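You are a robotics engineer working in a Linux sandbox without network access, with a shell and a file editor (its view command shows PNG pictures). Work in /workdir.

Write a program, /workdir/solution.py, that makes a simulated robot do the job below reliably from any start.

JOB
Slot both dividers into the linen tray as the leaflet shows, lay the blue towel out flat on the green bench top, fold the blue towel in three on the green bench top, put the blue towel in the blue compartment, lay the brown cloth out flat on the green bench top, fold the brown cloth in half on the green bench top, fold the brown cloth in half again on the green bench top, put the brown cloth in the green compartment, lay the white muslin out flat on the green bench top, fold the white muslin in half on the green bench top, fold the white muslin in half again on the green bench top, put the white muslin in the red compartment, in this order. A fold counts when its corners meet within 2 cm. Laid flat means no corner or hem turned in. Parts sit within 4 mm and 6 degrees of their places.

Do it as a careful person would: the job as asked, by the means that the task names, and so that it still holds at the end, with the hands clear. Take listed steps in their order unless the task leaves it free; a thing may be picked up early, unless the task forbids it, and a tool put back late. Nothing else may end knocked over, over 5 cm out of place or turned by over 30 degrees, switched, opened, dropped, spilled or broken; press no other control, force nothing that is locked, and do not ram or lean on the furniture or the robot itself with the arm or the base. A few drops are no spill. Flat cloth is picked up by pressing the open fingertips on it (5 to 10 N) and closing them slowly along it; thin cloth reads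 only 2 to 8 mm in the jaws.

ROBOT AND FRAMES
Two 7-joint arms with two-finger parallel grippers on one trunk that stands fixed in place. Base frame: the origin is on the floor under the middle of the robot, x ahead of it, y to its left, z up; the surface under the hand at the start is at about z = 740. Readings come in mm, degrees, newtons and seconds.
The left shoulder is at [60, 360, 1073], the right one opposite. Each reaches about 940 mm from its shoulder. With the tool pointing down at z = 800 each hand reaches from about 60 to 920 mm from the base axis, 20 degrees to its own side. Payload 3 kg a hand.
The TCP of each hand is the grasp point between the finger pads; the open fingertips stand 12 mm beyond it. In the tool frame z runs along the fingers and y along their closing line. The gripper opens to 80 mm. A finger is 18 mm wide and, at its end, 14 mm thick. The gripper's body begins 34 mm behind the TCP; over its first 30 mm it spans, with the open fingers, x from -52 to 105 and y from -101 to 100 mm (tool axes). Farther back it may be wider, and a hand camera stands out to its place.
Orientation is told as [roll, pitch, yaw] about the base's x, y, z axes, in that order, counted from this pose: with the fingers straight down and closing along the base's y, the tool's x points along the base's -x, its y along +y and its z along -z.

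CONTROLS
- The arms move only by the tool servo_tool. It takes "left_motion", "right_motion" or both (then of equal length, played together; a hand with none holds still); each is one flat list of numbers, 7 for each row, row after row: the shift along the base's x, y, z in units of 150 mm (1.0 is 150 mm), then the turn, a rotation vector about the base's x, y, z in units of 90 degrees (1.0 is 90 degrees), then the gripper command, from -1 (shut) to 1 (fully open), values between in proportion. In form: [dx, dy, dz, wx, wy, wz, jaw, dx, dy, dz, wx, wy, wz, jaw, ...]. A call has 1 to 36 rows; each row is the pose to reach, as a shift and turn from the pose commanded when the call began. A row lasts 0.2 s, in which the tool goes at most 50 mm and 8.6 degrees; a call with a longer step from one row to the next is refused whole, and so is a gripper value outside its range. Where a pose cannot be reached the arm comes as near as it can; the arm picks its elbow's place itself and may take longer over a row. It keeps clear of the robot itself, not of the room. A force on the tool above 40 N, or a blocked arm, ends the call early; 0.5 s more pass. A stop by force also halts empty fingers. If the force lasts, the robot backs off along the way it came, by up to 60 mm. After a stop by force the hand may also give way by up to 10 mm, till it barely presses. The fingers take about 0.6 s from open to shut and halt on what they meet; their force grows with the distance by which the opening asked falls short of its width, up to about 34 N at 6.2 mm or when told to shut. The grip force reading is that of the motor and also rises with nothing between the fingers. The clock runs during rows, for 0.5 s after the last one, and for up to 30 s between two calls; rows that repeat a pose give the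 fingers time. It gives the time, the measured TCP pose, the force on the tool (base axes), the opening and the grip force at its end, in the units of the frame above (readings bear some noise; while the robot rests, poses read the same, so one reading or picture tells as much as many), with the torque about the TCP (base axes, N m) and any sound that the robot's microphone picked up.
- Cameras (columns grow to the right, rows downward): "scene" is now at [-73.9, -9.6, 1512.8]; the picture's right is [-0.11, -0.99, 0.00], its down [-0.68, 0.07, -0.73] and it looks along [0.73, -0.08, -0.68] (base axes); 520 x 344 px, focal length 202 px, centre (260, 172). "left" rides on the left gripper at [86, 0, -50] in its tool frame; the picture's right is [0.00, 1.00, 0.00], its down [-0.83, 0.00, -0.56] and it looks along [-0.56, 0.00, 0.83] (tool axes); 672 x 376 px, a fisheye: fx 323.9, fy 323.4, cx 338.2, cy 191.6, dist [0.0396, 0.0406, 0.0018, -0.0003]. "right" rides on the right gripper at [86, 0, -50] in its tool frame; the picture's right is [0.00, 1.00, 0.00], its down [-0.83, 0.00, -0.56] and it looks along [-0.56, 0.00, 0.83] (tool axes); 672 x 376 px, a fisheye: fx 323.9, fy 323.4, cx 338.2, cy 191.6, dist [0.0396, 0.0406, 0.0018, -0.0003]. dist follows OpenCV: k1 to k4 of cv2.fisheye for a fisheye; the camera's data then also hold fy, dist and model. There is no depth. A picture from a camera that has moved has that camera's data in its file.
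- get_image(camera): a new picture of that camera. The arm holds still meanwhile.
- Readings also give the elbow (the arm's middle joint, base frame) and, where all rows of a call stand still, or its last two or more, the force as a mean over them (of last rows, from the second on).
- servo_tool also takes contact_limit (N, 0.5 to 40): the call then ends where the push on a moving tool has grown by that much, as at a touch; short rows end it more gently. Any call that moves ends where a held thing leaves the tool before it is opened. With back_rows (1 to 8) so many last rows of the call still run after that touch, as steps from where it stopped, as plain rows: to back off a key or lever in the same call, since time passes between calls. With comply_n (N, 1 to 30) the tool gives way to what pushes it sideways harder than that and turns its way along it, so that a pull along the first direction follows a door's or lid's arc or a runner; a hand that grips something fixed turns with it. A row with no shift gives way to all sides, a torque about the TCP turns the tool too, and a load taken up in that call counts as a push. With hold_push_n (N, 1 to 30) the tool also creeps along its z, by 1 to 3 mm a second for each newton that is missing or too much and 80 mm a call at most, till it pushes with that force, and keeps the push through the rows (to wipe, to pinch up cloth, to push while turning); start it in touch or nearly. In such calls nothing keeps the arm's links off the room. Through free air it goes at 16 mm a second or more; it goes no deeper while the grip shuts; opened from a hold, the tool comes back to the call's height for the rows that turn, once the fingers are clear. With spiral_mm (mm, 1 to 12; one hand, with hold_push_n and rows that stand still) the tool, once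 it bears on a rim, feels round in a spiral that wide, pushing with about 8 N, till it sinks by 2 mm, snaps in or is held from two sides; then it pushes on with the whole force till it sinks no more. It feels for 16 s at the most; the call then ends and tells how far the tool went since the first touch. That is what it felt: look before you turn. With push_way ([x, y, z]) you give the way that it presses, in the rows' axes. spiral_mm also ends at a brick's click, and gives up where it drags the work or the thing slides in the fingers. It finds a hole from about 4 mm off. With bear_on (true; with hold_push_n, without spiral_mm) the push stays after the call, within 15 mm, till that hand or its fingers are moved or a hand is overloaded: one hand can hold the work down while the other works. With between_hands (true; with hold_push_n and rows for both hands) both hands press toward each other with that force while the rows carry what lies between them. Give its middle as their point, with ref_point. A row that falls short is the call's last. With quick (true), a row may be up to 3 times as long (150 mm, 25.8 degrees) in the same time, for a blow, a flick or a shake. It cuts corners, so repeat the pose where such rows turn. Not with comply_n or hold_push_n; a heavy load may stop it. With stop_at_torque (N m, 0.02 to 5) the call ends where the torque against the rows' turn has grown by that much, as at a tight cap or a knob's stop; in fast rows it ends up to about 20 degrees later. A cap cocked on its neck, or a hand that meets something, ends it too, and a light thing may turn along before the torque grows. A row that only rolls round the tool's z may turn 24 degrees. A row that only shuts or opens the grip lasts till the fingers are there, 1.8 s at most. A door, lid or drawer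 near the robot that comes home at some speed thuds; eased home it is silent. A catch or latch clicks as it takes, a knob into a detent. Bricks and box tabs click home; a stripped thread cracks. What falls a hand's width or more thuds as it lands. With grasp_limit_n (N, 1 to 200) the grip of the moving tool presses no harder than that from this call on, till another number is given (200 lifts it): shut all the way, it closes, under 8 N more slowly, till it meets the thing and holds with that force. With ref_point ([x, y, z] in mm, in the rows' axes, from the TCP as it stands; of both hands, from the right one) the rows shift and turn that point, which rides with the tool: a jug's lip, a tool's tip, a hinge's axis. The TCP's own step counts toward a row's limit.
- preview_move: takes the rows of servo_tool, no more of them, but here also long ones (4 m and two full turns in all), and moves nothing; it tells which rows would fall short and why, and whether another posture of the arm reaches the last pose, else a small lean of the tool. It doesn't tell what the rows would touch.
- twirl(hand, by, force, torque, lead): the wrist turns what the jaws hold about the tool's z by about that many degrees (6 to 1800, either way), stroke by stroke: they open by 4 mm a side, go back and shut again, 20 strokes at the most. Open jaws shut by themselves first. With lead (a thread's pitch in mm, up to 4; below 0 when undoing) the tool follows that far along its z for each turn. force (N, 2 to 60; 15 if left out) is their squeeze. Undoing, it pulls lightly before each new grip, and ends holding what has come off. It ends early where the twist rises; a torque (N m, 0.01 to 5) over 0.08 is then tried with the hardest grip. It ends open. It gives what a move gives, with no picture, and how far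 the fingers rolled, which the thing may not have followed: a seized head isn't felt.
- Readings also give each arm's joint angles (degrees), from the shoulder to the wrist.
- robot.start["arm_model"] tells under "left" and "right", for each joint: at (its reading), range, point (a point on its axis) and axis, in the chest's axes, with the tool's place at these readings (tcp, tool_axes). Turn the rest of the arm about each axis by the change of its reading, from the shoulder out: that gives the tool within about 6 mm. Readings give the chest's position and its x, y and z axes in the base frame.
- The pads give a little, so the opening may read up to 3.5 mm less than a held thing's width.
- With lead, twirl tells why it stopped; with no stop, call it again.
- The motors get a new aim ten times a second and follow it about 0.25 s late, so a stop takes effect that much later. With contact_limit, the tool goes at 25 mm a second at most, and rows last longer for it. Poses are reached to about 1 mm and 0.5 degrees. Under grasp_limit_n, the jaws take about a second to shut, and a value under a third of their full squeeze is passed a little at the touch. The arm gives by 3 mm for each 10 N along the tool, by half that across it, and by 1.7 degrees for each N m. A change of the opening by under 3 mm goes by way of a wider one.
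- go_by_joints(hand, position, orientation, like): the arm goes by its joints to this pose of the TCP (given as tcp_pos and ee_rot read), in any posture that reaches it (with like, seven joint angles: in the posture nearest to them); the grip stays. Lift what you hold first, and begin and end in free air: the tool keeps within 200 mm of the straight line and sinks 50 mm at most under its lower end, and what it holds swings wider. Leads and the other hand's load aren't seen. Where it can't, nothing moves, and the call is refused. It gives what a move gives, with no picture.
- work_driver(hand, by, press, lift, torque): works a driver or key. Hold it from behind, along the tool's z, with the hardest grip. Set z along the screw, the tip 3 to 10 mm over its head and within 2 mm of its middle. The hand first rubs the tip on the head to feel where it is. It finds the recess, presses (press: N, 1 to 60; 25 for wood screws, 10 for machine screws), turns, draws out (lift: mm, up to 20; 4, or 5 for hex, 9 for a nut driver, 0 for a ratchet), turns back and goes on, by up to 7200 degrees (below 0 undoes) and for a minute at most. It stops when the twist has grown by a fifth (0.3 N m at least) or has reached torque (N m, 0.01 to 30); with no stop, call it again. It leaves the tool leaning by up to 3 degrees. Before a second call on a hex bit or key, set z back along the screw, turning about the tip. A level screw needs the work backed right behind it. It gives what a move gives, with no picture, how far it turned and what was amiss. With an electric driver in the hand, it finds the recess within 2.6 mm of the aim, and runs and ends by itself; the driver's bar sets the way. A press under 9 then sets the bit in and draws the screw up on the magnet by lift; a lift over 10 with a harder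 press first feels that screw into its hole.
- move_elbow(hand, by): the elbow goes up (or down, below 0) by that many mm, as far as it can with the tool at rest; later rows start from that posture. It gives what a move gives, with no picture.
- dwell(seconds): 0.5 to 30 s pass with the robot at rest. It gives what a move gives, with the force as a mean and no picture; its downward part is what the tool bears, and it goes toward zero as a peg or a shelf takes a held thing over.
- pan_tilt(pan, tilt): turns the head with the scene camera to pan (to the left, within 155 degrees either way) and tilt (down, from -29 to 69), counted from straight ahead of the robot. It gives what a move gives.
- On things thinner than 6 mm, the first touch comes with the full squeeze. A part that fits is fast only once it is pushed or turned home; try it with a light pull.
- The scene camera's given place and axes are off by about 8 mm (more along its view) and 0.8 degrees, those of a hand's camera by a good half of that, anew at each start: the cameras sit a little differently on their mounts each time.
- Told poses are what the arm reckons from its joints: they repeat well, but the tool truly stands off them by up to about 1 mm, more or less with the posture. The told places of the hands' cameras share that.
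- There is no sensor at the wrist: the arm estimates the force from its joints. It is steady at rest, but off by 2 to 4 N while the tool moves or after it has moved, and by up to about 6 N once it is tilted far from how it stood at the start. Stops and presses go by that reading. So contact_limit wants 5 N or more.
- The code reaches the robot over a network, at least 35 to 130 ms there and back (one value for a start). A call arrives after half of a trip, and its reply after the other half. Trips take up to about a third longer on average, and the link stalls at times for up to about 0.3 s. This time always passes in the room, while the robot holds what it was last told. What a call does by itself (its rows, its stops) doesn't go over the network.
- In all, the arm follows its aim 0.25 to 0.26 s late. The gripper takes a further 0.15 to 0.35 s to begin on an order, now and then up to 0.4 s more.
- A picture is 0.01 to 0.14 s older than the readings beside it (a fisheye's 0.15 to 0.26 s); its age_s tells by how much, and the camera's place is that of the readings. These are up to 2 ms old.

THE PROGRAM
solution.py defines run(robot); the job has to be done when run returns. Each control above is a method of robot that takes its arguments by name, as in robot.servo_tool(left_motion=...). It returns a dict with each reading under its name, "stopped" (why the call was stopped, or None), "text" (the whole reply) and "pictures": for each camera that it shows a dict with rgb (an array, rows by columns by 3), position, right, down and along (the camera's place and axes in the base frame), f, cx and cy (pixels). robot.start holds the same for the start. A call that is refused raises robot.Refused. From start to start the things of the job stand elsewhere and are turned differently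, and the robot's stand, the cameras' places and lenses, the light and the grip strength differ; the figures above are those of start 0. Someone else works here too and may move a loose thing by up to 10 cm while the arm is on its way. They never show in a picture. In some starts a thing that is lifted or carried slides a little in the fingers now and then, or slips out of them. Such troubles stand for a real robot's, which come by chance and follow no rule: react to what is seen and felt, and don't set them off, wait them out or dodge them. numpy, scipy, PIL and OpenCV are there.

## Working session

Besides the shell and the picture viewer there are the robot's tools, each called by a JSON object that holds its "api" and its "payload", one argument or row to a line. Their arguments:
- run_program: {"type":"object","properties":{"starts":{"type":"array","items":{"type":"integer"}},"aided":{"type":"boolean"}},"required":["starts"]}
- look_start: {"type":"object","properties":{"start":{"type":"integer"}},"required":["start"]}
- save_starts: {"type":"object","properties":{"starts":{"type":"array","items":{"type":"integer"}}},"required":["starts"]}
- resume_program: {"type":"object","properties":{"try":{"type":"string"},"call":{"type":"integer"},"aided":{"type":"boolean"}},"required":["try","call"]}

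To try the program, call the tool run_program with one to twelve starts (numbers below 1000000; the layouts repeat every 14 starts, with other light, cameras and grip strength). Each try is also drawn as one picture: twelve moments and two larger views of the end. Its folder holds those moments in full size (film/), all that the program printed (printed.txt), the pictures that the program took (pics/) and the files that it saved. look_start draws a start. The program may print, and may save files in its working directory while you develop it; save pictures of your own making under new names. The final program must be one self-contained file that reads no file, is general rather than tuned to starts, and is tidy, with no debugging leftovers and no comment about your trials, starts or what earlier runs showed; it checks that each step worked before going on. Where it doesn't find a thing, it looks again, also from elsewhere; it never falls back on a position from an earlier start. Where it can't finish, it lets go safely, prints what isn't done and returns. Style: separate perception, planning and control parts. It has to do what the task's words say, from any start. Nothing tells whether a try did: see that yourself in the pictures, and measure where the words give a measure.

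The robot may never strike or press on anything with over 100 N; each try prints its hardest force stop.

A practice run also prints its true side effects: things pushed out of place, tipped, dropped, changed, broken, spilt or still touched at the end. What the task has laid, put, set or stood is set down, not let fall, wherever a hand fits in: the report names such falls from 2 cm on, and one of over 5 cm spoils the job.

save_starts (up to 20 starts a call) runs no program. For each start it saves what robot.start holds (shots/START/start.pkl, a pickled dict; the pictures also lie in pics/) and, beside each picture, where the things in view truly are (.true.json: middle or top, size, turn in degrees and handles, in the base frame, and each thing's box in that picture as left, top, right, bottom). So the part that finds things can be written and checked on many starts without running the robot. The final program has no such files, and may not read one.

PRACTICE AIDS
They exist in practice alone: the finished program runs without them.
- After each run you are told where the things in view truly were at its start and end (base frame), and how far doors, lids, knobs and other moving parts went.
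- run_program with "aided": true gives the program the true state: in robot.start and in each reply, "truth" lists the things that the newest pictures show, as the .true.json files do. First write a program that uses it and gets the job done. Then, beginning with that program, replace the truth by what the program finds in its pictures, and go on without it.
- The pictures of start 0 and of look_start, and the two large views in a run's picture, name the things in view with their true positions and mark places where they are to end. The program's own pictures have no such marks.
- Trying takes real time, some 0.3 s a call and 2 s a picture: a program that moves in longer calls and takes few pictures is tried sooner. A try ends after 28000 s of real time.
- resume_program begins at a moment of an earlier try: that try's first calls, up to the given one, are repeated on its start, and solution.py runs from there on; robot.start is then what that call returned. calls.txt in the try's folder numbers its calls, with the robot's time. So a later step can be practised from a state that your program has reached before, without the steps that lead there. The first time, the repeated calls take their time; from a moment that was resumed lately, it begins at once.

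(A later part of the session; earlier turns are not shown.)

```bash
cd /workdir/dev; cat p3a_pose.py p3b_cloth.py p3c_fold.py
```

```text
# ----------------------------------------------------------------------------------------------
# Planning
# ----------------------------------------------------------------------------------------------

@dataclass(frozen=True, eq=False)
class Pose:
    """A hand's pose and opening.

    At yaw 0 the fingers close along y and the camera is on the robot's side of them. `lean` is
    the level direction in which the fingers point; its length is their angle from the vertical.
    """
    position: np.ndarray
    yaw: float = 0.0
    lean: tuple = (0.0, 0.0)
    opening: float = FULLY_OPEN

    @classmethod
    def from_vector(cls, v):
        return cls(np.array(v[:3]), float(v[3]), np.array(v[4:6]), float(v[6]))

    @classmethod
    def from_axes(cls, position, axes, near_yaw, opening):
        fingers = axes[:, 2]
        lean = unit(fingers[:2]) * np.degrees(np.arccos(np.clip(-fingers[2], -1, 1)))
        upright = rotation([-lean[1], lean[0], 0.0]) @ axes
        yaw = near_yaw + wrap(bearing(-upright[:, 0]) - near_yaw)
        return cls(np.array(position, float), yaw, lean, opening)

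    @property
    def vector(self):
        return np.concatenate([self.position, [self.yaw], self.lean, [self.opening]])

    @property
    def axes(self):
        return rotation([self.lean[1], -self.lean[0], 0]) @ rotation([0, 0, self.yaw]) @ FINGERS_DOWN

    @property
    def xy(self):
        return np.asarray(self.position[:2], float)

    def but(self, **changes):
        return replace(self, **changes)

    def toward(self, other, share):
        return Pose.from_vector(self.vector + share * (other.vector - self.vector))

    def at_z(self, z):
        return self.but(position=at_height(self.position, z))

    def shifted(self, xy=(0.0, 0.0), up=0.0):
        return self.but(position=self.position + np.append(xy, up))


def in_reach(hand, pose, margin=0.0):
    fingers = pose.axes[:, 2]
    to_shoulder = SHOULDER[hand] - pose.position + WRIST_BEHIND_TCP * fingers
    along = to_shoulder @ fingers
    across = np.linalg.norm(to_shoulder - along * fingers)
    return np.hypot(along, across - WRIST_ASIDE) <= WRIST_REACH - margin


def leant_to_reach(hand, pose, direction=None, most=45.0, margin=0.0):
    """The pose with the least extra lean that brings it within reach, or None."""
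    direction = unit(pose.xy - SHOULDER[hand][:2] if direction is None else direction)
    for angle in np.arange(0.0, most + 0.1, 2.5):
        leant = pose.but(lean=pose.lean + angle * direction)
        if in_reach(hand, leant, margin):
            return leant
    return None


def drawn_into_reach(hand, pose):
    """The pose, moved level toward the shoulder as far as need be."""
    step = 5.0 * unit(SHOULDER[hand][:2] - pose.xy)
    moved = (pose.shifted(i * step) for i in range(80))
    return next((p for p in moved if in_reach(hand, p, margin=3.0)), pose)


def yaw_range(hand, xy):
    """The least and the greatest yaw that the wrist allows at a place."""
    return np.sort(bearing(xy - SHOULDER[hand][:2]) + SIDE[hand] * np.array(WRIST_TURN))


def jaw_yaws(hand, xy, yaw):
    """The usable yaws that close the fingers along the same line as `yaw`."""
    low, high = yaw_range(hand, xy)
    return [float(y) for y in wrap(yaw, 180.0) + np.arange(-360, 361, 180) if low <= y <= high]


def jaw_yaw(hand, xy, yaw, liked):
    return min(jaw_yaws(hand, xy, yaw), key=lambda y: abs(y - liked))


def underside(pose):
    """The corners of the gripper's body on the fingers' side."""
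    return pose.position + np.array(GRIPPER_UNDERSIDE) @ pose.axes.T


def clearance(poses):
    """The least distance between the two hands."""
    left, right = (poses[hand].position + HAND_BALLS[:, :3] @ poses[hand].axes.T for hand in HANDS)
    radii = HAND_BALLS[:, 3]
    return (np.linalg.norm(left[:, None] - right, axis=2) - radii[:, None] - radii).min()


def kept_apart(poses, margin=45.0):
    """The two poses, moved away from each other as far as need be."""
    step = 6.0 * unit(poses["left"].xy - poses["right"].xy + [0.0, 1.0])
    for _ in range(40):
        if clearance(poses) >= margin:
            break
        poses = {hand: drawn_into_reach(hand, pose.shifted(SIDE[hand] * step))
                 for hand, pose in poses.items()}
    return poses


def together(steps):
    """A list of poses by hand, as paths by hand."""
    return {hand: [step[hand] for step in steps] for hand in steps[0]}


def route(starts, goals, height):
    """Steps for both hands that keep them apart, and no lower than `height` on the way."""
    def raised(poses):
        return {hand: drawn_into_reach(hand, pose.at_z(max(pose.position[2], height)))
                for hand, pose in poses.items()}

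    first, last = raised(starts), raised(goals)
    way = [{hand: first[hand].toward(last[hand], share).but(opening=goals[hand].opening)
            for hand in HANDS} for share in np.linspace(0, 1, 8)]
    if min(map(clearance, way)) < 45:
        way = [kept_apart(step) for step in way]
    else:
        way = [way[-1]]
    steps = [first] + way + [last, goals]
    return [step for before, step in zip([starts] + steps, steps)
            if any(dist(before[hand].vector, step[hand].vector) > 1 for hand in HANDS)] or [goals]


def camera_pose(place, yaw, tilt):
    """The pose that puts the hand's camera there, looking `tilt` ahead of straight down."""
    pose = Pose(np.zeros(3), yaw, (tilt - CAMERA_SQUINT) * heading(yaw))
    return pose.but(position=np.asarray(place, float) - pose.axes @ CAMERA_IN_TOOL)


def survey_poses(tray, bench):
    """Pairs of poses from which the cameras see the tray and the bench's edges from many sides."""
    left = [((60, -370), 1100, -50, 34), ((100, -270), 1050, 100, 34), ((100, -90), 1050, -75, 34)]
    right = [((-55, 245), 1030, -80, 34), ((-15, -165), 1040, 90, 29), ((45, 55), 1060, 150, 34)]
    return [{"left": camera_pose(at_height(bench.world(l[0]), l[1]), *l[2:]),
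             "right": camera_pose(at_height(tray.world(r[0]), r[1]), *r[2:])}
            for l, r in zip(left[::-1], right)]


def pose_above(xy, height, divider):
    """The right hand's pose for looking straight down, the picture's width along a divider."""
    return camera_pose(at_height(xy, BENCH_Z + height), 90.0 + divider.turn, 5.0)


def pose_beside(tray):
    """The right hand's pose for looking into the tray from over the red compartment's corner."""
    return camera_pose(at_height(tray.world((-130, 160)), BENCH_Z + 330), tray.yaw - 30, 30.0)


def divider_grasp(divider, frame):
    """The right hand's pose for taking a standing divider, or None.

    Where the divider is far, the hand leans across it; the fingers then tip it to their faces.
    """
    yaw = jaw_yaw("right", frame.origin, frame.yaw, 180.0 - divider.turn)
    across = left_of(heading(yaw))
    across *= np.sign(across @ (frame.origin - SHOULDER["right"][:2]))
    grasps = []
    for offset in divider.holds:
        upright = Pose(at_height(frame.origin + offset * heading(yaw), BENCH_Z + 33), yaw, opening=42.0)
        grasps.append(leant_to_reach("right", upright, across, most=32.5))
    return min(filter(None, grasps), key=lambda grasp: np.linalg.norm(grasp.lean), default=None)


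def divider_seat(divider, frame, grasp, tray):
    """The pose in which the divider, taken from `frame` by `grasp`, stands in its slots."""
    yaw = jaw_yaw("right", tray.world(divider.place), tray.yaw + divider.turn, grasp.yaw)
    xy = tray.world(divider.place) + (grasp.xy - frame.origin) @ heading(grasp.yaw) * heading(yaw)
    return Pose(at_height(xy, grasp.position[2] + TRAY_FLOOR_Z - BENCH_Z), yaw, opening=0.0)


def insertion_path(divider, seat, tray):
    """From over the slots to where both ends of the divider are level between the walls.

    The divider is hardly shorter than the gap. So one end is dipped in first and kept against its
    wall till the other is in: the long divider's heavier end, the short one's at the long divider.
    """
    first = unit(tray.origin - seat.xy) @ heading(seat.yaw) > 0
    ahead = heading(seat.yaw) * (1.0 if first else -1.0)
    rim = TRAY_RIM_Z - TRAY_FLOOR_Z + (4.0 if divider.turn else 1.0)
    marks = ((-3.0, rim + 22, 3.2), (-3.0, rim + 1, 3.2), (4.0, rim, 3.2), (4.8, rim - 12, 3.2),
             (3.0, rim - 15, 0.0))
    return [seat.shifted(along * ahead, up).but(lean=-tilt * ahead) for along, up, tilt in marks]


def overview_poses(middle_y=0.0):
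    return {hand: camera_pose((660, middle_y + 150 * SIDE[hand], 1220), 0.0, 18.0) for hand in HANDS}


def waiting_pose(hand):
    """Where a hand keeps out of the other's way."""
    return camera_pose((500, 540 * SIDE[hand], 1200), 0.0, 18.0)


def fingertip_depth(pose):
    """How far the lowest edge of the fingertips lies below the TCP."""
    lean = np.radians(np.linalg.norm(pose.lean))
    return FINGERTIP * np.cos(lean) + 9.0 * np.sin(lean)


def pinch_options(hand, xy, yaw, opening, play=0, floor=BENCH_Z):
    """(Awkwardness, pose) for the ways to set both fingertips on a spot, closing across `yaw`.

    The closing line may be turned by `play` degrees. For far spots the hand leans across it.
    """
    options = []
    for turn in np.arange(-play, play + 1, 15.0):
        for usable in jaw_yaws(hand, xy, yaw + turn):
            ahead = heading(usable) * np.sign(heading(usable) @ (xy - SHOULDER[hand][:2]))
            upright = Pose(at_height(xy, floor + FINGERTIP), usable, opening=opening)
            pose = leant_to_reach(hand, upright, ahead, most=40.0, margin=2.0)
            if pose:
                pose = pose.at_z(floor + fingertip_depth(pose))
                if underside(pose)[:, 2].min() > floor + 6:
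                    options.append((np.linalg.norm(pose.lean) / 25 + abs(turn) / 45, pose))
    return options


def best_pinch(options, liked):
    """Of such options, the pose that is least awkward and needs least turning from `liked`."""
    return min(options, key=lambda o: o[0] + abs(o[1].yaw - liked) / 900, default=(0, None))[1]


def reaching(hand, pose):
    """The pose with the lean that it needs, else moved toward the shoulder; clear of the bench."""
    pose = (leant_to_reach(hand, pose, most=45.0, margin=2.0)
            or drawn_into_reach(hand, pose.but(lean=42.0 * unit(pose.xy - SHOULDER[hand][:2]))))
    return pose.shifted(up=max(BENCH_Z + 7 - underside(pose)[:, 2].min(), 0.0))


@dataclass(frozen=True, eq=False)
class Span:
    """Two hands with a cloth between them. `turn` is the left hand's bearing from the right."""
    middle: np.ndarray
    turn: float
    gap: float
    yaws: np.ndarray

    @classmethod
    def of(cls, poses):
        left, right = poses["left"], poses["right"]
        return cls((left.position + right.position) / 2, 90.0 + wrap(bearing(left.xy - right.xy) - 90.0),
                   dist(left.xy, right.xy), np.array([left.yaw, right.yaw]))

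    def but(self, **changes):
        return replace(self, **changes)

    def at(self, x, y, height):
        return self.but(middle=np.array([x, y, BENCH_Z + height]))

    def toward(self, other, share):
        return Span(*(a + share * (b - a) for a, b in zip(vars(self).values(), vars(other).values())))

    def upright(self):
        half = np.append(heading(self.turn) * self.gap / 2, 0.0)
        return {hand: Pose(self.middle + SIDE[hand] * half, yaw, opening=0.0)
                for hand, yaw in zip(HANDS, self.yaws)}

    def poses(self):
        return {hand: reaching(hand, pose) for hand, pose in self.upright().items()}


def corner_pinches(hand, tip, way):
    """(Awkwardness, pose) for the ways to pinch up the hem that leaves a tip one way round."""
    hem, angle = tip.edges[way], np.radians(np.clip(tip.angle, 50, 130))
    along = np.clip((18 + 20 * np.cos(angle)) / np.sin(angle), 8, 36)
    xy = tip.xy - 3.0 * tip.inward + along * hem + 20.0 * way * left_of(hem)
    return pinch_options(hand, xy, bearing(hem), 44.0, play=45)


@dataclass(frozen=True, eq=False)
class HemGrip:
    """A tip and a pinch for each hand. `side` is 1 if the cloth lies before them, else -1."""
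    tips: dict
    pinches: dict
    side: float
    awkwardness: float

    @classmethod
    def plan(cls, pair, middle):
        """Plan for two tips of a cloth with this middle; None if the hands cannot take them."""
        tips = dict(zip(HANDS, sorted(pair, key=lambda tip: -tip.xy[1])))
        apart = tips["left"].xy - tips["right"].xy
        turn = bearing(apart)
        if abs(turn - 90) > 50:
            return None
        side = 1.0 if (middle - tips["right"].xy) @ left_of(apart) > 0 else -1.0
        options = []
        for hand in HANDS:
            way, chord = -side * SIDE[hand], turn - 90.0 - 90.0 * SIDE[hand]
            outward = chord + wrap(bearing(tips[hand].edges[way]) - chord)
            options.append([(cost, pose) for cost, pose in corner_pinches(hand, tips[hand], way)
                            if abs(pose.yaw - outward) < 50])
        grips = [cls(tips, dict(zip(HANDS, (left, right))), side, a + b)
                 for (a, left), (b, right) in itertools.product(*options)]
        grips.sort(key=lambda grip: grip.awkwardness)
        return next((grip for grip in grips if clearance(grip.pinches) > 8
                     and Span.of(grip.pinches).gap > 115), None)


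@dataclass(frozen=True, eq=False)
class Drag:
    """One hand's pinch at a tip, by which the cloth is hung up and drawn out sideways."""
    hand: str
    tip: Tip
    pinch: Pose

    @classmethod
    def plan(cls, tip):
        hand = "left" if tip.xy[1] > 0 else "right"
        pinch = best_pinch(corner_pinches(hand, tip, 1) + corner_pinches(hand, tip, -1), 0.0)
        return pinch and cls(hand, tip, pinch)


def pair_worth(tips, i, j, cloth):
    """How much of the cloth is likely to lie open after it has hung from two of its tips."""
    chances = [tip.chance for tip in tips]
    between = min(max(chances[i + 1:j], default=0), max(chances[:i] + chances[j + 1:], default=0))
    apart = dist(tips[i].xy, tips[j].xy) / cloth.size[0]
    one_hem = 0.9 if apart < 0.5 else 0.0 if apart > 1.05 else np.interp(between, (0.2, 0.45), (0.9, 0.15))
    both = chances[i] * chances[j]
    return both * (0.25 + 0.75 * one_hem) + 0.3 * (chances[i] + chances[j] - 2 * both) + 0.05 * apart


def spreading_moves(outline, cloth, shunned, near):
    """(Worth, move) for opening a cloth further, best first.

    A move is a HemGrip, a Drag, or an angle by which to turn the cloth so as to offer two tips.
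    """
    tips = [tip for tip in outline.tips() if tip.angle < 145 and tip.xy[0] > near]
    merit = [0.5 ** sum(dist(tip.xy, xy) < 25 for xy in shunned) for tip in tips]
    fairly_open = outline.area > 0.6 * np.prod(cloth.size)
    moves = [(0.12 + 0.14 * tip.chance * m, Drag.plan(tip)) for tip, m in zip(tips, merit)]
    for i, j in itertools.combinations(range(len(tips)), 2):
        worth, chord = merit[i] * merit[j] * pair_worth(tips, i, j, cloth), tips[j].xy - tips[i].xy
        grip = HemGrip.plan((tips[i], tips[j]), outline.middle)
        if grip:
            flips = fairly_open and grip.side > 0
            moves.append((worth * (0.7 if flips else 1.0) * 0.94 ** grip.awkwardness, grip))
        inward = left_of(chord) * np.sign((outline.middle - tips[i].xy) @ left_of(chord))
        turn = wrap(-bearing(inward), 360.0 if fairly_open else 180.0)
        if np.linalg.norm(chord) > 160 and (abs(turn) > 20 or not grip):
            moves.append((worth * (0.85 - abs(turn) / 1800), turn))
    return sorted((move for move in moves if move[1] is not None), key=lambda move: -move[0])


def level_span(xy, height, turn, gap):
    """A span whose fingers close across it, with the cameras on the outer sides."""
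    return Span(at_height(xy, BENCH_Z + height), turn, gap, np.array([turn - 180.0, turn]))


def lifting_path(pinches, hanging):
    """From the pinches to a span from which the cloth hangs."""
    start = Span.of(pinches)
    raised = start.at(*start.middle[:2], 130)
    clear = {hand: pose.shifted(up=45).but(opening=0.0) for hand, pose in pinches.items()}
    return [clear] + [raised.toward(hanging, share).poses() for share in np.linspace(0, 1, 6)]


def laying_path(ends, way, drop, extra=30.0, recline=0.0):
    """Brush the lower hem of a hanging cloth on the bench, then draw the cloth out to `ends`."""
    marks = [(drop + extra + 20, drop + 14, 0.0)]
    marks += [((drop + extra - 10) * (1 - share), (drop - 12) * (1 - share) ** 0.9, share)
              for share in np.linspace(0, 1, 7)]
    return [{hand: reaching(hand, end.shifted(-behind * way).but(lean=end.lean - share * recline * way)
                            .at_z(max(BENCH_Z + FINGERTIP + height, end.position[2])))
             for hand, end in ends.items()} for behind, height, share in marks]


def shove_path(outline, pivot, shift, turn):
    """A hand, and the poses through which its open fingertips slide and turn a cloth; or None.

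    To slide the cloth they bear near its leading edge, to turn it far they bear on its middle.
    """
    twisting = abs(turn) >= 20
    ways = [heading(outline.box()[0].yaw + 90 * k) for k in range(4)]
    way = max(ways, key=lambda way: way @ shift)
    frames = []
    for share in np.linspace(0, 1, 7 if twisting else 2):
        frame = Frame(pivot + share * shift, share * turn)
        beyond = frame.world(outline.rim - pivot)[:, 0].max() - BACK_LIMIT
        frames.append(Frame(frame.origin - [max(beyond, 0.0) * (share > 0), 0.0], frame.yaw))
    spot = outline.foothold(0 * way if twisting else way)
    for nearer in np.arange(0.0, 200.0, 20.0):
        if outline.grid.at(outline.depth, spot - [nearer, 0.0]) < 12:
            return None
        places = [frame.world(spot - [nearer, 0.0] - pivot) for frame in frames]
        options = []
        for hand, line in itertools.product(HANDS, (0.0, 90.0) if twisting else (0.0,)):
            far = max(places, key=lambda xy: dist(xy, SHOULDER[hand][:2]))
            low, high = yaw_range(hand, places[-1])
            for cost, pose in pinch_options(hand, far, bearing(way) + line, 76.0):
                if low < pose.yaw + turn < high and cost < (0.01 if twisting else 1.2):
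                    cost += abs(pose.yaw + turn / 2 + 30 * SIDE[hand]) / 400 - SIDE[hand] * far[1] / 500
                    options.append((cost, hand, [pose.shifted(xy - far).but(yaw=pose.yaw + frame.yaw)
                                                 for xy, frame in zip(places, frames)]))
        if options:
            return min(options, key=lambda option: option[0])[1:]
    return None


def hem_pose(hand, position, pitch, toe, opening):
    """A pose that points `pitch` ahead of straight down and closes in that same upright plane.

    The camera is on the outer side, and `toe` points the fingers toward the other hand.
    """
    sideways = Pose(np.zeros(3), -90.0 * SIDE[hand], (0.0, -SIDE[hand] * toe))
    return Pose.from_axes(position, rotation([0.0, -pitch, 0.0]) @ sideways.axes, sideways.yaw, opening)


def edge_x(bench, y):
    """Where the bench's near edge is."""
    return bench.world([-BENCH_RIM, bench.local([bench.origin[0], y])[1]])[0]


def hem_pose_in_reach(hand, position, least_pitch, toe=0.0):
    poses = [hem_pose(hand, position, pitch, toe, 0.0) for pitch in np.arange(least_pitch, 92, 2.0)]
    return next((pose for pose in poses if in_reach(hand, pose, 2.0)), poses[0])


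def clamp_paths(hand, bench, y, toe):
    """The way down before the bench's edge, and the way from there onto a hem that juts out.

    The lower finger follows the arc of a drooping hem upward, and stays level as the grip shuts.
    """
    x = edge_x(bench, y) - FINGERTIP - EDGE_CLEARANCE - 0.13 * toe

    def pose(ahead, up, opening=60.0, pitch=90.0, aside=0.0):
        position = np.array([x + ahead, y + SIDE[hand] * aside, BENCH_Z + 1.5 + up])
        return hem_pose(hand, position, pitch, toe, opening)

    return ([pose(-40, 150, pitch=70.0, aside=2 * toe), pose(-42, 20), pose(-36, 0), pose(-12, 0)],
            [pose(0, 0), pose(0, 0), pose(0, 7), pose(-5, 15), pose(-8, 27), pose(-8, 27), pose(0, 27),
             pose(0, 27, 34.0), pose(0, 14, 8.0), pose(0, 1, 2.0)])


def turning_path(hand, start, goal, toe):
    """The arc on which a clamped hem is carried over and brought down just short of `goal`."""
    end = goal - [21.0, 0.0]
    path = [hem_pose(hand, at_height(start, BENCH_Z + 25), 90.0, toe, 0.0)]
    for share in np.linspace(0, 1, 13)[2:]:
        xy = start + (end - start) * (1 - np.cos(np.pi * share)) / 2
        z = BENCH_Z + 2 + 26 * share + 0.38 * dist(start, end) * abs(np.sin(np.pi * share)) ** 0.8
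        pitch = np.interp(share, [0, 0.12, 0.55, 0.85], [90, 84, 15, -10])
        path.append(hem_pose_in_reach(hand, at_height(xy, z), pitch, toe))
    return path


def stowing_paths(start, length, middle):
    """The right hand's ways to hang a folded cloth up by its front, carry it, and lay it round `middle`."""
    def pose(xy, z, pitch):
        return hem_pose_in_reach("right", at_height(xy, z), pitch)

    hanging, end = TRAY_RIM_Z + 24 + length, middle - [length / 2 - 20, 0.0]
    lift = [pose(start, BENCH_Z + 25, 90), pose(start + [0.2 * length, 0], BENCH_Z + 0.7 * length, 70),
            pose(start + [0.55 * length, 0], hanging, 45)]
    lay = [pose(end + [ahead * (length - 20), 0], z, pitch) for ahead, z, pitch in (
        (0.97, hanging, 40), (0.97, TRAY_FLOOR_Z + length - 6, 40), (0.77, TRAY_FLOOR_Z + 0.8 * length, 35),
        (0.4, TRAY_FLOOR_Z + 10 + 0.42 * length, 22), (0.0, TRAY_FLOOR_Z + 28, 8))]
    return lift, lay[:1], lay[1:]
```

```bash
cd /workdir/dev; cat p4a_arms.py p4b_handling.py p5a_job.py
```

```text
# ----------------------------------------------------------------------------------------------
# Control
# ----------------------------------------------------------------------------------------------

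# Paces, as the most mm and degrees in one row
FAST, BRISK, GENTLE, SLOW, CREEP = (90.0, 16.0), (46.0, 8.0), (25.0, 6.0), (12.0, 4.0), (3.0, 1.2)
ROWS_PER_CALL = 36


class Setback(Exception):
    """A try at a step went wrong; the step may be tried again."""


class GiveUp(Exception):
    """A step cannot be done."""


class Arms:
    """Moves the hands, and keeps their poses and readings."""

    def __init__(self, robot):
        self.robot = robot
        self.pose = {hand: Pose(np.zeros(3), 70.0, opening=min(robot.start[f"{hand}_grip_width"],
                                                               FULLY_OPEN)) for hand in HANDS}
        self._read(robot.start, self.pose)

    def _read(self, reply, asked):
        self.readings = reply
        for hand, pose in {**self.pose, **asked}.items():
            turn = Rotation.from_euler("xyz", reply[f"{hand}_ee_rot"], degrees=True).as_matrix()
            self.pose[hand] = Pose.from_axes(reply[f"{hand}_tcp_pos"], turn @ FINGERS_DOWN,
                                             pose.yaw, pose.opening)

    def width(self, hand):
        return self.readings[f"{hand}_grip_width"]

    def squeeze(self, hand):
        return self.readings[f"{hand}_finger_force"]

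    def _rows(self, paths, pace, settle):
        """The paths cut into rows: an array of rows by hands by pose vectors."""
        last, rows = np.array([self.pose[hand].vector for hand in paths]), []
        for poses in zip(*paths.values()):
            goal = np.array([pose.vector for pose in poses])
            last[:, 6] = goal[:, 6]
            change = goal - last
            shift = np.linalg.norm(change[:, :3], axis=1).max()
            turn = np.linalg.norm(change[:, 3:6], axis=1).max() * 1.02
            count = max(int(np.ceil(max(shift / pace[0], turn / pace[1]))), 1)
            rows += [last + change * (i + 1) / count for i in range(count)]
            last = goal
        return np.array(rows + [last] * settle)

    def _motion(self, hand, vectors):
        start, numbers = self.pose[hand], []
        for pose in map(Pose.from_vector, vectors):
            turn = Rotation.from_matrix(pose.axes @ start.axes.T).as_rotvec(degrees=True)
            numbers += [*(pose.position - start.position) / 150, *turn / 90,
                        np.clip(2 * pose.opening / FULLY_OPEN - 1, -1, 1)]
        return [float(n) for n in numbers]

    def follow(self, paths, pace=BRISK, settle=0, **options):
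        """Lead hands through their lists of poses together. Gives why they stopped, or None."""
        rows = self._rows(paths, pace, settle)
        if pace is FAST:
            options["quick"] = True
        while len(rows):
            turned = np.abs(rows[:, :, 3] - [self.pose[hand].yaw for hand in paths]).max(axis=1)
            count = min([ROWS_PER_CALL, len(rows), *np.flatnonzero(turned > 160)[:1] + 1])
            part, rows = rows[:count], rows[count:]
            motions = {f"{hand}_motion": self._motion(hand, part[:, i]) for i, hand in enumerate(paths)}
            reply = self.robot.servo_tool(**motions, **options)
            self._read(reply, {hand: Pose.from_vector(part[-1, i]) for i, hand in enumerate(paths)})
            if reply["stopped"]:
                return reply["stopped"]
            if len(rows) and any(dist(self.pose[hand].vector[:6], part[-1, i, :6]) > 15
                                 for i, hand in enumerate(paths)):
                return "a hand fell short on its way"
        return None

    def go(self, paths, pace=BRISK, settle=0):
        """Like follow, for moves that should meet nothing and arrive."""
        stopped = self.follow(paths, pace, settle)
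        if stopped:
            raise Setback(stopped)
        for hand, path in paths.items():
            if dist(self.pose[hand].position, path[-1].position) > 12:
                raise Setback(f"the {hand} hand fell short")

    def can_follow(self, paths):
        rows = self._rows(paths, (400.0, 60.0), 0)[:ROWS_PER_CALL]
        motions = {f"{hand}_motion": self._motion(hand, rows[:, i]) for i, hand in enumerate(paths)}
        text = self.robot.preview_move(**motions)["text"]
        if "fall short" in text: log("preview", text[:200].replace("\n", " "))  # DEV
        return "fall short" not in text

    def set_openings(self, openings):
        """Work the fingers where the hands stand; `openings` gives each hand's successive widths."""
        return self.follow({hand: [self.pose[hand].but(opening=w) for w in widths]
                            for hand, widths in openings.items()})

    def shut(self, hands):
        """Shut the fingers hard. Where they stall, easing off a little frees them."""
        self.set_openings({hand: [0.0] for hand in hands})
        for _ in range(2):
            weak = [hand for hand in hands if self.squeeze(hand) < 15 and self.width(hand) > 0.5]
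            if weak:
                self.set_openings({hand: [self.width(hand) + 1.5, 0.0] for hand in weak})

    def travel(self, goals, height=BENCH_Z + 150):
        """Take empty hands to their goals, going no lower than `height` between them."""
        self.go(together(route(dict(self.pose), {**self.pose, **goals}, height)), FAST, settle=2)

    def let_go(self):
        """Open the hands where they are and raise them."""
        low = {hand: pose for hand, pose in self.pose.items() if pose.position[2] < BENCH_Z + 140}
        self.follow({hand: [pose.shifted(up=3).but(opening=max(pose.opening, 40.0))] * 2
                     for hand, pose in self.pose.items()})
        if low:
            self.follow({hand: [self.pose[hand].at_z(BENCH_Z + 150)] for hand in low})


class Eyes:
    """Takes the hand cameras' pictures."""

    def __init__(self, robot, arms):
        self.robot, self.arms = robot, arms
        self.cameras = {hand: Camera() for hand in HANDS}

    def view(self, hand):
        picture = self.robot.get_image(camera=hand)["pictures"][hand]
        return View(picture, self.cameras[hand], self.arms.width(hand))

    def views_from(self, poses):
        self.arms.travel({hand: drawn_into_reach(hand, pose) for hand, pose in poses.items()})
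        return {hand: self.view(hand) for hand in poses}


class Handling:
    """The hands' moves on cloth."""

    def __init__(self, arms):
        self.arms = arms

    def hover(self, poses):
        """Bring hands over their poses, and any other hand out of the way."""
        self.arms.travel({hand: poses[hand].shifted(up=65) if hand in poses else waiting_pose(hand)
                          for hand in HANDS}, BENCH_Z + 130)

    def press(self, poses, force, clear=5.0):
        """From above, set the open fingertips on the cloth."""
        arms = self.arms
        arms.follow({hand: [pose.shifted(up=clear)] for hand, pose in poses.items()}, GENTLE)
        arms.follow({hand: [arms.pose[hand]] for hand in poses}, settle=2, hold_push_n=force,
                    push_way=[0, 0, -1])

    def shove(self, hand, path, clear):
        """Slide a cloth under the fingertips."""
        arms = self.arms
        self.hover({hand: path[0]})
        self.press({hand: path[0]}, 6.0, clear)
        arms.follow({hand: [pose.at_z(arms.pose[hand].position[2]) for pose in path[1:]]}, (12.0, 5.4),
                    settle=1, hold_push_n=6.0, push_way=[0, 0, -1])
        arms.go({hand: [arms.pose[hand].shifted(up=60)]})

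    def pinch(self, poses, middle, clear=6.0):
        """Pinch the cloth up; a hand that catches nothing tries again, nearer the cloth's middle."""
        arms, empty = self.arms, dict(poses)
        self.hover(poses)
        for _ in range(3):
            self.press(empty, 7.0, clear)
            arms.shut(list(empty))
            log("pinch", {h: (arms.width(h), arms.pose[h].position, round(g.yaw), round(np.linalg.norm(g.lean))) for h, g in empty.items()})  # DEV
            empty = {hand: pose.shifted(10 * unit(middle - pose.xy)).but(opening=min(pose.opening + 14, 76))
                     for hand, pose in empty.items() if arms.width(hand) < 0.8}
            if not empty:
                return
            arms.go({hand: [arms.pose[hand].shifted(up=25), pose.shifted(up=30)]
                     for hand, pose in empty.items()}, GENTLE, settle=2)
        raise Setback("the fingers did not catch it")

    def release(self, hands, opening, away=(0.0, 0.0)):
        """Open the fingers, clear of the bench, and raise them."""
        arms = self.arms
        lowest = {hand: BENCH_Z + fingertip_depth(arms.pose[hand]) + 4 for hand in hands}
        arms.follow({hand: [arms.pose[hand].at_z(max(arms.pose[hand].position[2], z)).but(opening=opening)]
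                     for hand, z in lowest.items()})
        arms.go({hand: [drawn_into_reach(hand, arms.pose[hand].shifted(away, up=up)) for up in (16, 70)]
                 for hand in hands}, GENTLE)

    def stretch(self, span, most):
        """Part the hands till the cloth between them is taut. Gives the gap to carry it at."""
        self.arms.follow(together([span.but(gap=most).poses()]), SLOW, contact_limit=6)
        return Span.of(self.arms.pose).gap - 6

    def clamp(self, paths):
        """Close the fingers on a hem that juts out over the bench's edge. Gives whether all hold it."""
        arms = self.arms
        ways_down = {hand: way_down for hand, (way_down, _) in paths.items()}
        arms.travel({hand: ways_down[hand][0] if hand in paths else waiting_pose(hand) for hand in HANDS})
        arms.go({hand: way[1:] for hand, way in ways_down.items()})
        arms.go({hand: way_on for hand, (_, way_on) in paths.items()}, (14.0, 4.0))
        arms.shut(list(paths))
        log("clamp", {h: (arms.width(h), arms.pose[h].position) for h in paths})  # DEV
        if all(0.6 < arms.width(hand) < 16 for hand in paths):
            return True
        arms.set_openings({hand: [60.0] for hand in paths})
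        arms.go({hand: way[::-1] for hand, way in ways_down.items()})
        return False


# ----------------------------------------------------------------------------------------------
# The job
# ----------------------------------------------------------------------------------------------

class Workplace:
    """The robot, and where the bench and the tray stand."""

    def __init__(self, robot):
        self.arms = Arms(robot)
        self.eyes = Eyes(robot, self.arms)
        self.tray = self.bench = self.clear_spot = None

    def survey(self):
        """Find the bench and the tray, and learn how the cameras sit on the hands."""
        for x, aside, tilt in ((600, 0, 20), (520, 120, 28), (600, -120, 20)):
            first = self.eyes.views_from({"left": camera_pose((x, 200 + aside, 1200), 0, tilt),
                                          "right": camera_pose((x, -400 - aside, 1200), 0, tilt)})
            for hand, view in first.items():
                self.eyes.cameras[hand].learn_cast(view)
            tray, bench = spot_tray(first["right"]), spot_bench(first["left"])
            if tray and bench:
                break
        else:
            raise GiveUp("the tray or the bench is not to be seen")
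        views = list(first.values())
        for poses in survey_poses(tray, bench):
            views += self.eyes.views_from(poses).values()
        self.tray, self.bench, error = calibrate(views, list(self.eyes.cameras.values()), tray, bench)
        log("survey", self.tray, self.bench, error, [c.mount for c in self.eyes.cameras.values()])  # DEV
        __import__("pickle").dump((self.tray.__dict__, self.bench.__dict__, {h: c.__dict__ for h, c in self.eyes.cameras.items()}), open("cal.pkl", "wb"))  # DEV
        if error > 1.0:
            raise Setback("the views of the tray do not agree")

    def view_from(self, pose):
        return self.eyes.views_from({"right": pose})["right"]

    def look_at_tray(self, pose):
        """Bring the tray's frame up to date, and give the view."""
        view = self.view_from(pose)
        tray = fit_frame(self.tray, lambda frame, search: match_tray(view, frame, search), 60)
        if tray is None:
            wide = self.view_from(camera_pose(at_height(self.tray.origin, BENCH_Z + 430), 180.0, 5.0))
            self.tray = find_tray(wide) or self.tray
            view = self.view_from(pose)
            tray = fit_frame(self.tray, lambda frame, search: match_tray(view, frame, search), 30)
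        self.tray = tray or self.tray
        log("tray", self.tray, truth("linen tray"))  # DEV
        return view


def persist(step, tries, recover):
    """Run a step till it meets no setback."""
    for _ in range(tries):
        try:
            return step()
        except Setback as setback:
            last = setback
            log("SETBACK", setback)  # DEV
            recover()
    raise GiveUp(str(last))


class DividerWork:
    """Takes one divider from the bench and slots it into the tray."""

    def __init__(self, place, divider):
        self.place, self.arms, self.divider = place, place.arms, divider
        self.handled, self.heights = False, itertools.cycle((240, 275))

    def run(self):
        persist(self.try_once, 6, self.arms.let_go)

    def is_seated(self):
        place = self.place
        return sits_in_slots(place.look_at_tray(pose_beside(place.tray)), self.divider, place.tray)

    def try_once(self):
        place, divider = self.place, self.divider
        if self.handled and self.is_seated():
            return
        rough = self.search()
        place.look_at_tray(pose_above(place.tray.world(divider.place), 240, divider))
        view = place.view_from(pose_above(rough.origin, next(self.heights), divider))
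        frame = find_divider(view, divider, place.tray, place.bench)
        log("fine", frame, truth(self.divider.name))  # DEV
        if frame is None:
            raise Setback(f"the {divider.name} is no longer where it was")
        place.clear_spot = place.clear_spot or frame
        self.handled = True
        self.insert(frame, self.take(frame))
        if not self.is_seated():
            raise Setback(f"the {divider.name} does not sit in its slots")
        log("SEATED", truth(divider.name))  # DEV

    def search(self):
        place = self.place
        for local in ((30 + self.divider.turn, 300), (100, 500), (-50, 330), (100, 700)):
            view = place.view_from(pose_above(place.tray.world(local), 380, self.divider))
            rough = spot_divider([view], self.divider, place.tray, place.bench)
            log("rough", rough)  # DEV
            if rough:
                return rough
        raise Setback(f"the {self.divider.name} is not to be seen standing on the bench")

    def take(self, frame):
        grasp = divider_grasp(self.divider, frame)
        if grasp is None:
            raise GiveUp(f"the {self.divider.name} is out of reach")
        above = grasp.but(position=grasp.position - 50 * grasp.axes[:, 2])
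        self.arms.travel({"right": above}, BENCH_Z + 100)
        if self.arms.follow({"right": [grasp]}, GENTLE, settle=1, contact_limit=15):
            raise Setback(f"the fingers came down on something beside the {self.divider.name}")
        self.arms.shut(["right"])
        if not 6 < self.arms.width("right") < 13:
            raise Setback(f"the fingers missed the {self.divider.name}")
        return grasp.but(opening=0.0)

    def insert(self, frame, grasp):
        arms, tray = self.arms, self.place.tray
        seat = divider_seat(self.divider, frame, grasp, tray)
        over, *entering = insertion_path(self.divider, seat, tray)
        lifted = grasp.but(position=grasp.position - 20 * grasp.axes[:, 2]).at_z(over.position[2])
        arms.go({"right": [lifted, over]}, settle=1)
        arms.follow({"right": entering}, CREEP, settle=1, contact_limit=14)
        log("entered", arms.pose["right"].position - entering[-1].position)  # DEV
        arms.follow({"right": [entering[-1].at_z(seat.position[2] - 8)]}, SLOW, contact_limit=8)
        log("sunk", arms.pose["right"].position - seat.position)  # DEV
        if arms.pose["right"].position[2] > seat.position[2] + 4:
            self.put_back(over.position[2] + 10, grasp.position[2])
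            raise Setback(f"the {self.divider.name} did not find its slots")
        arms.set_openings({"right": [36.0]})
        arms.go({"right": [arms.pose["right"].shifted(up=60)]})

    def put_back(self, clear, standing):
        """Stand the divider where the long one stood; pressing it down also levels it."""
        arms, spot = self.arms, self.place.clear_spot
        yaw = jaw_yaw("right", spot.origin, spot.yaw, arms.pose["right"].yaw)
        back = drawn_into_reach("right", Pose(at_height(spot.origin, standing), yaw, opening=0.0))
        arms.go({"right": [arms.pose["right"].at_z(clear), back.at_z(clear), back.shifted(up=28)]})
        arms.follow({"right": [back.shifted(up=-6)]}, SLOW, contact_limit=18)
```

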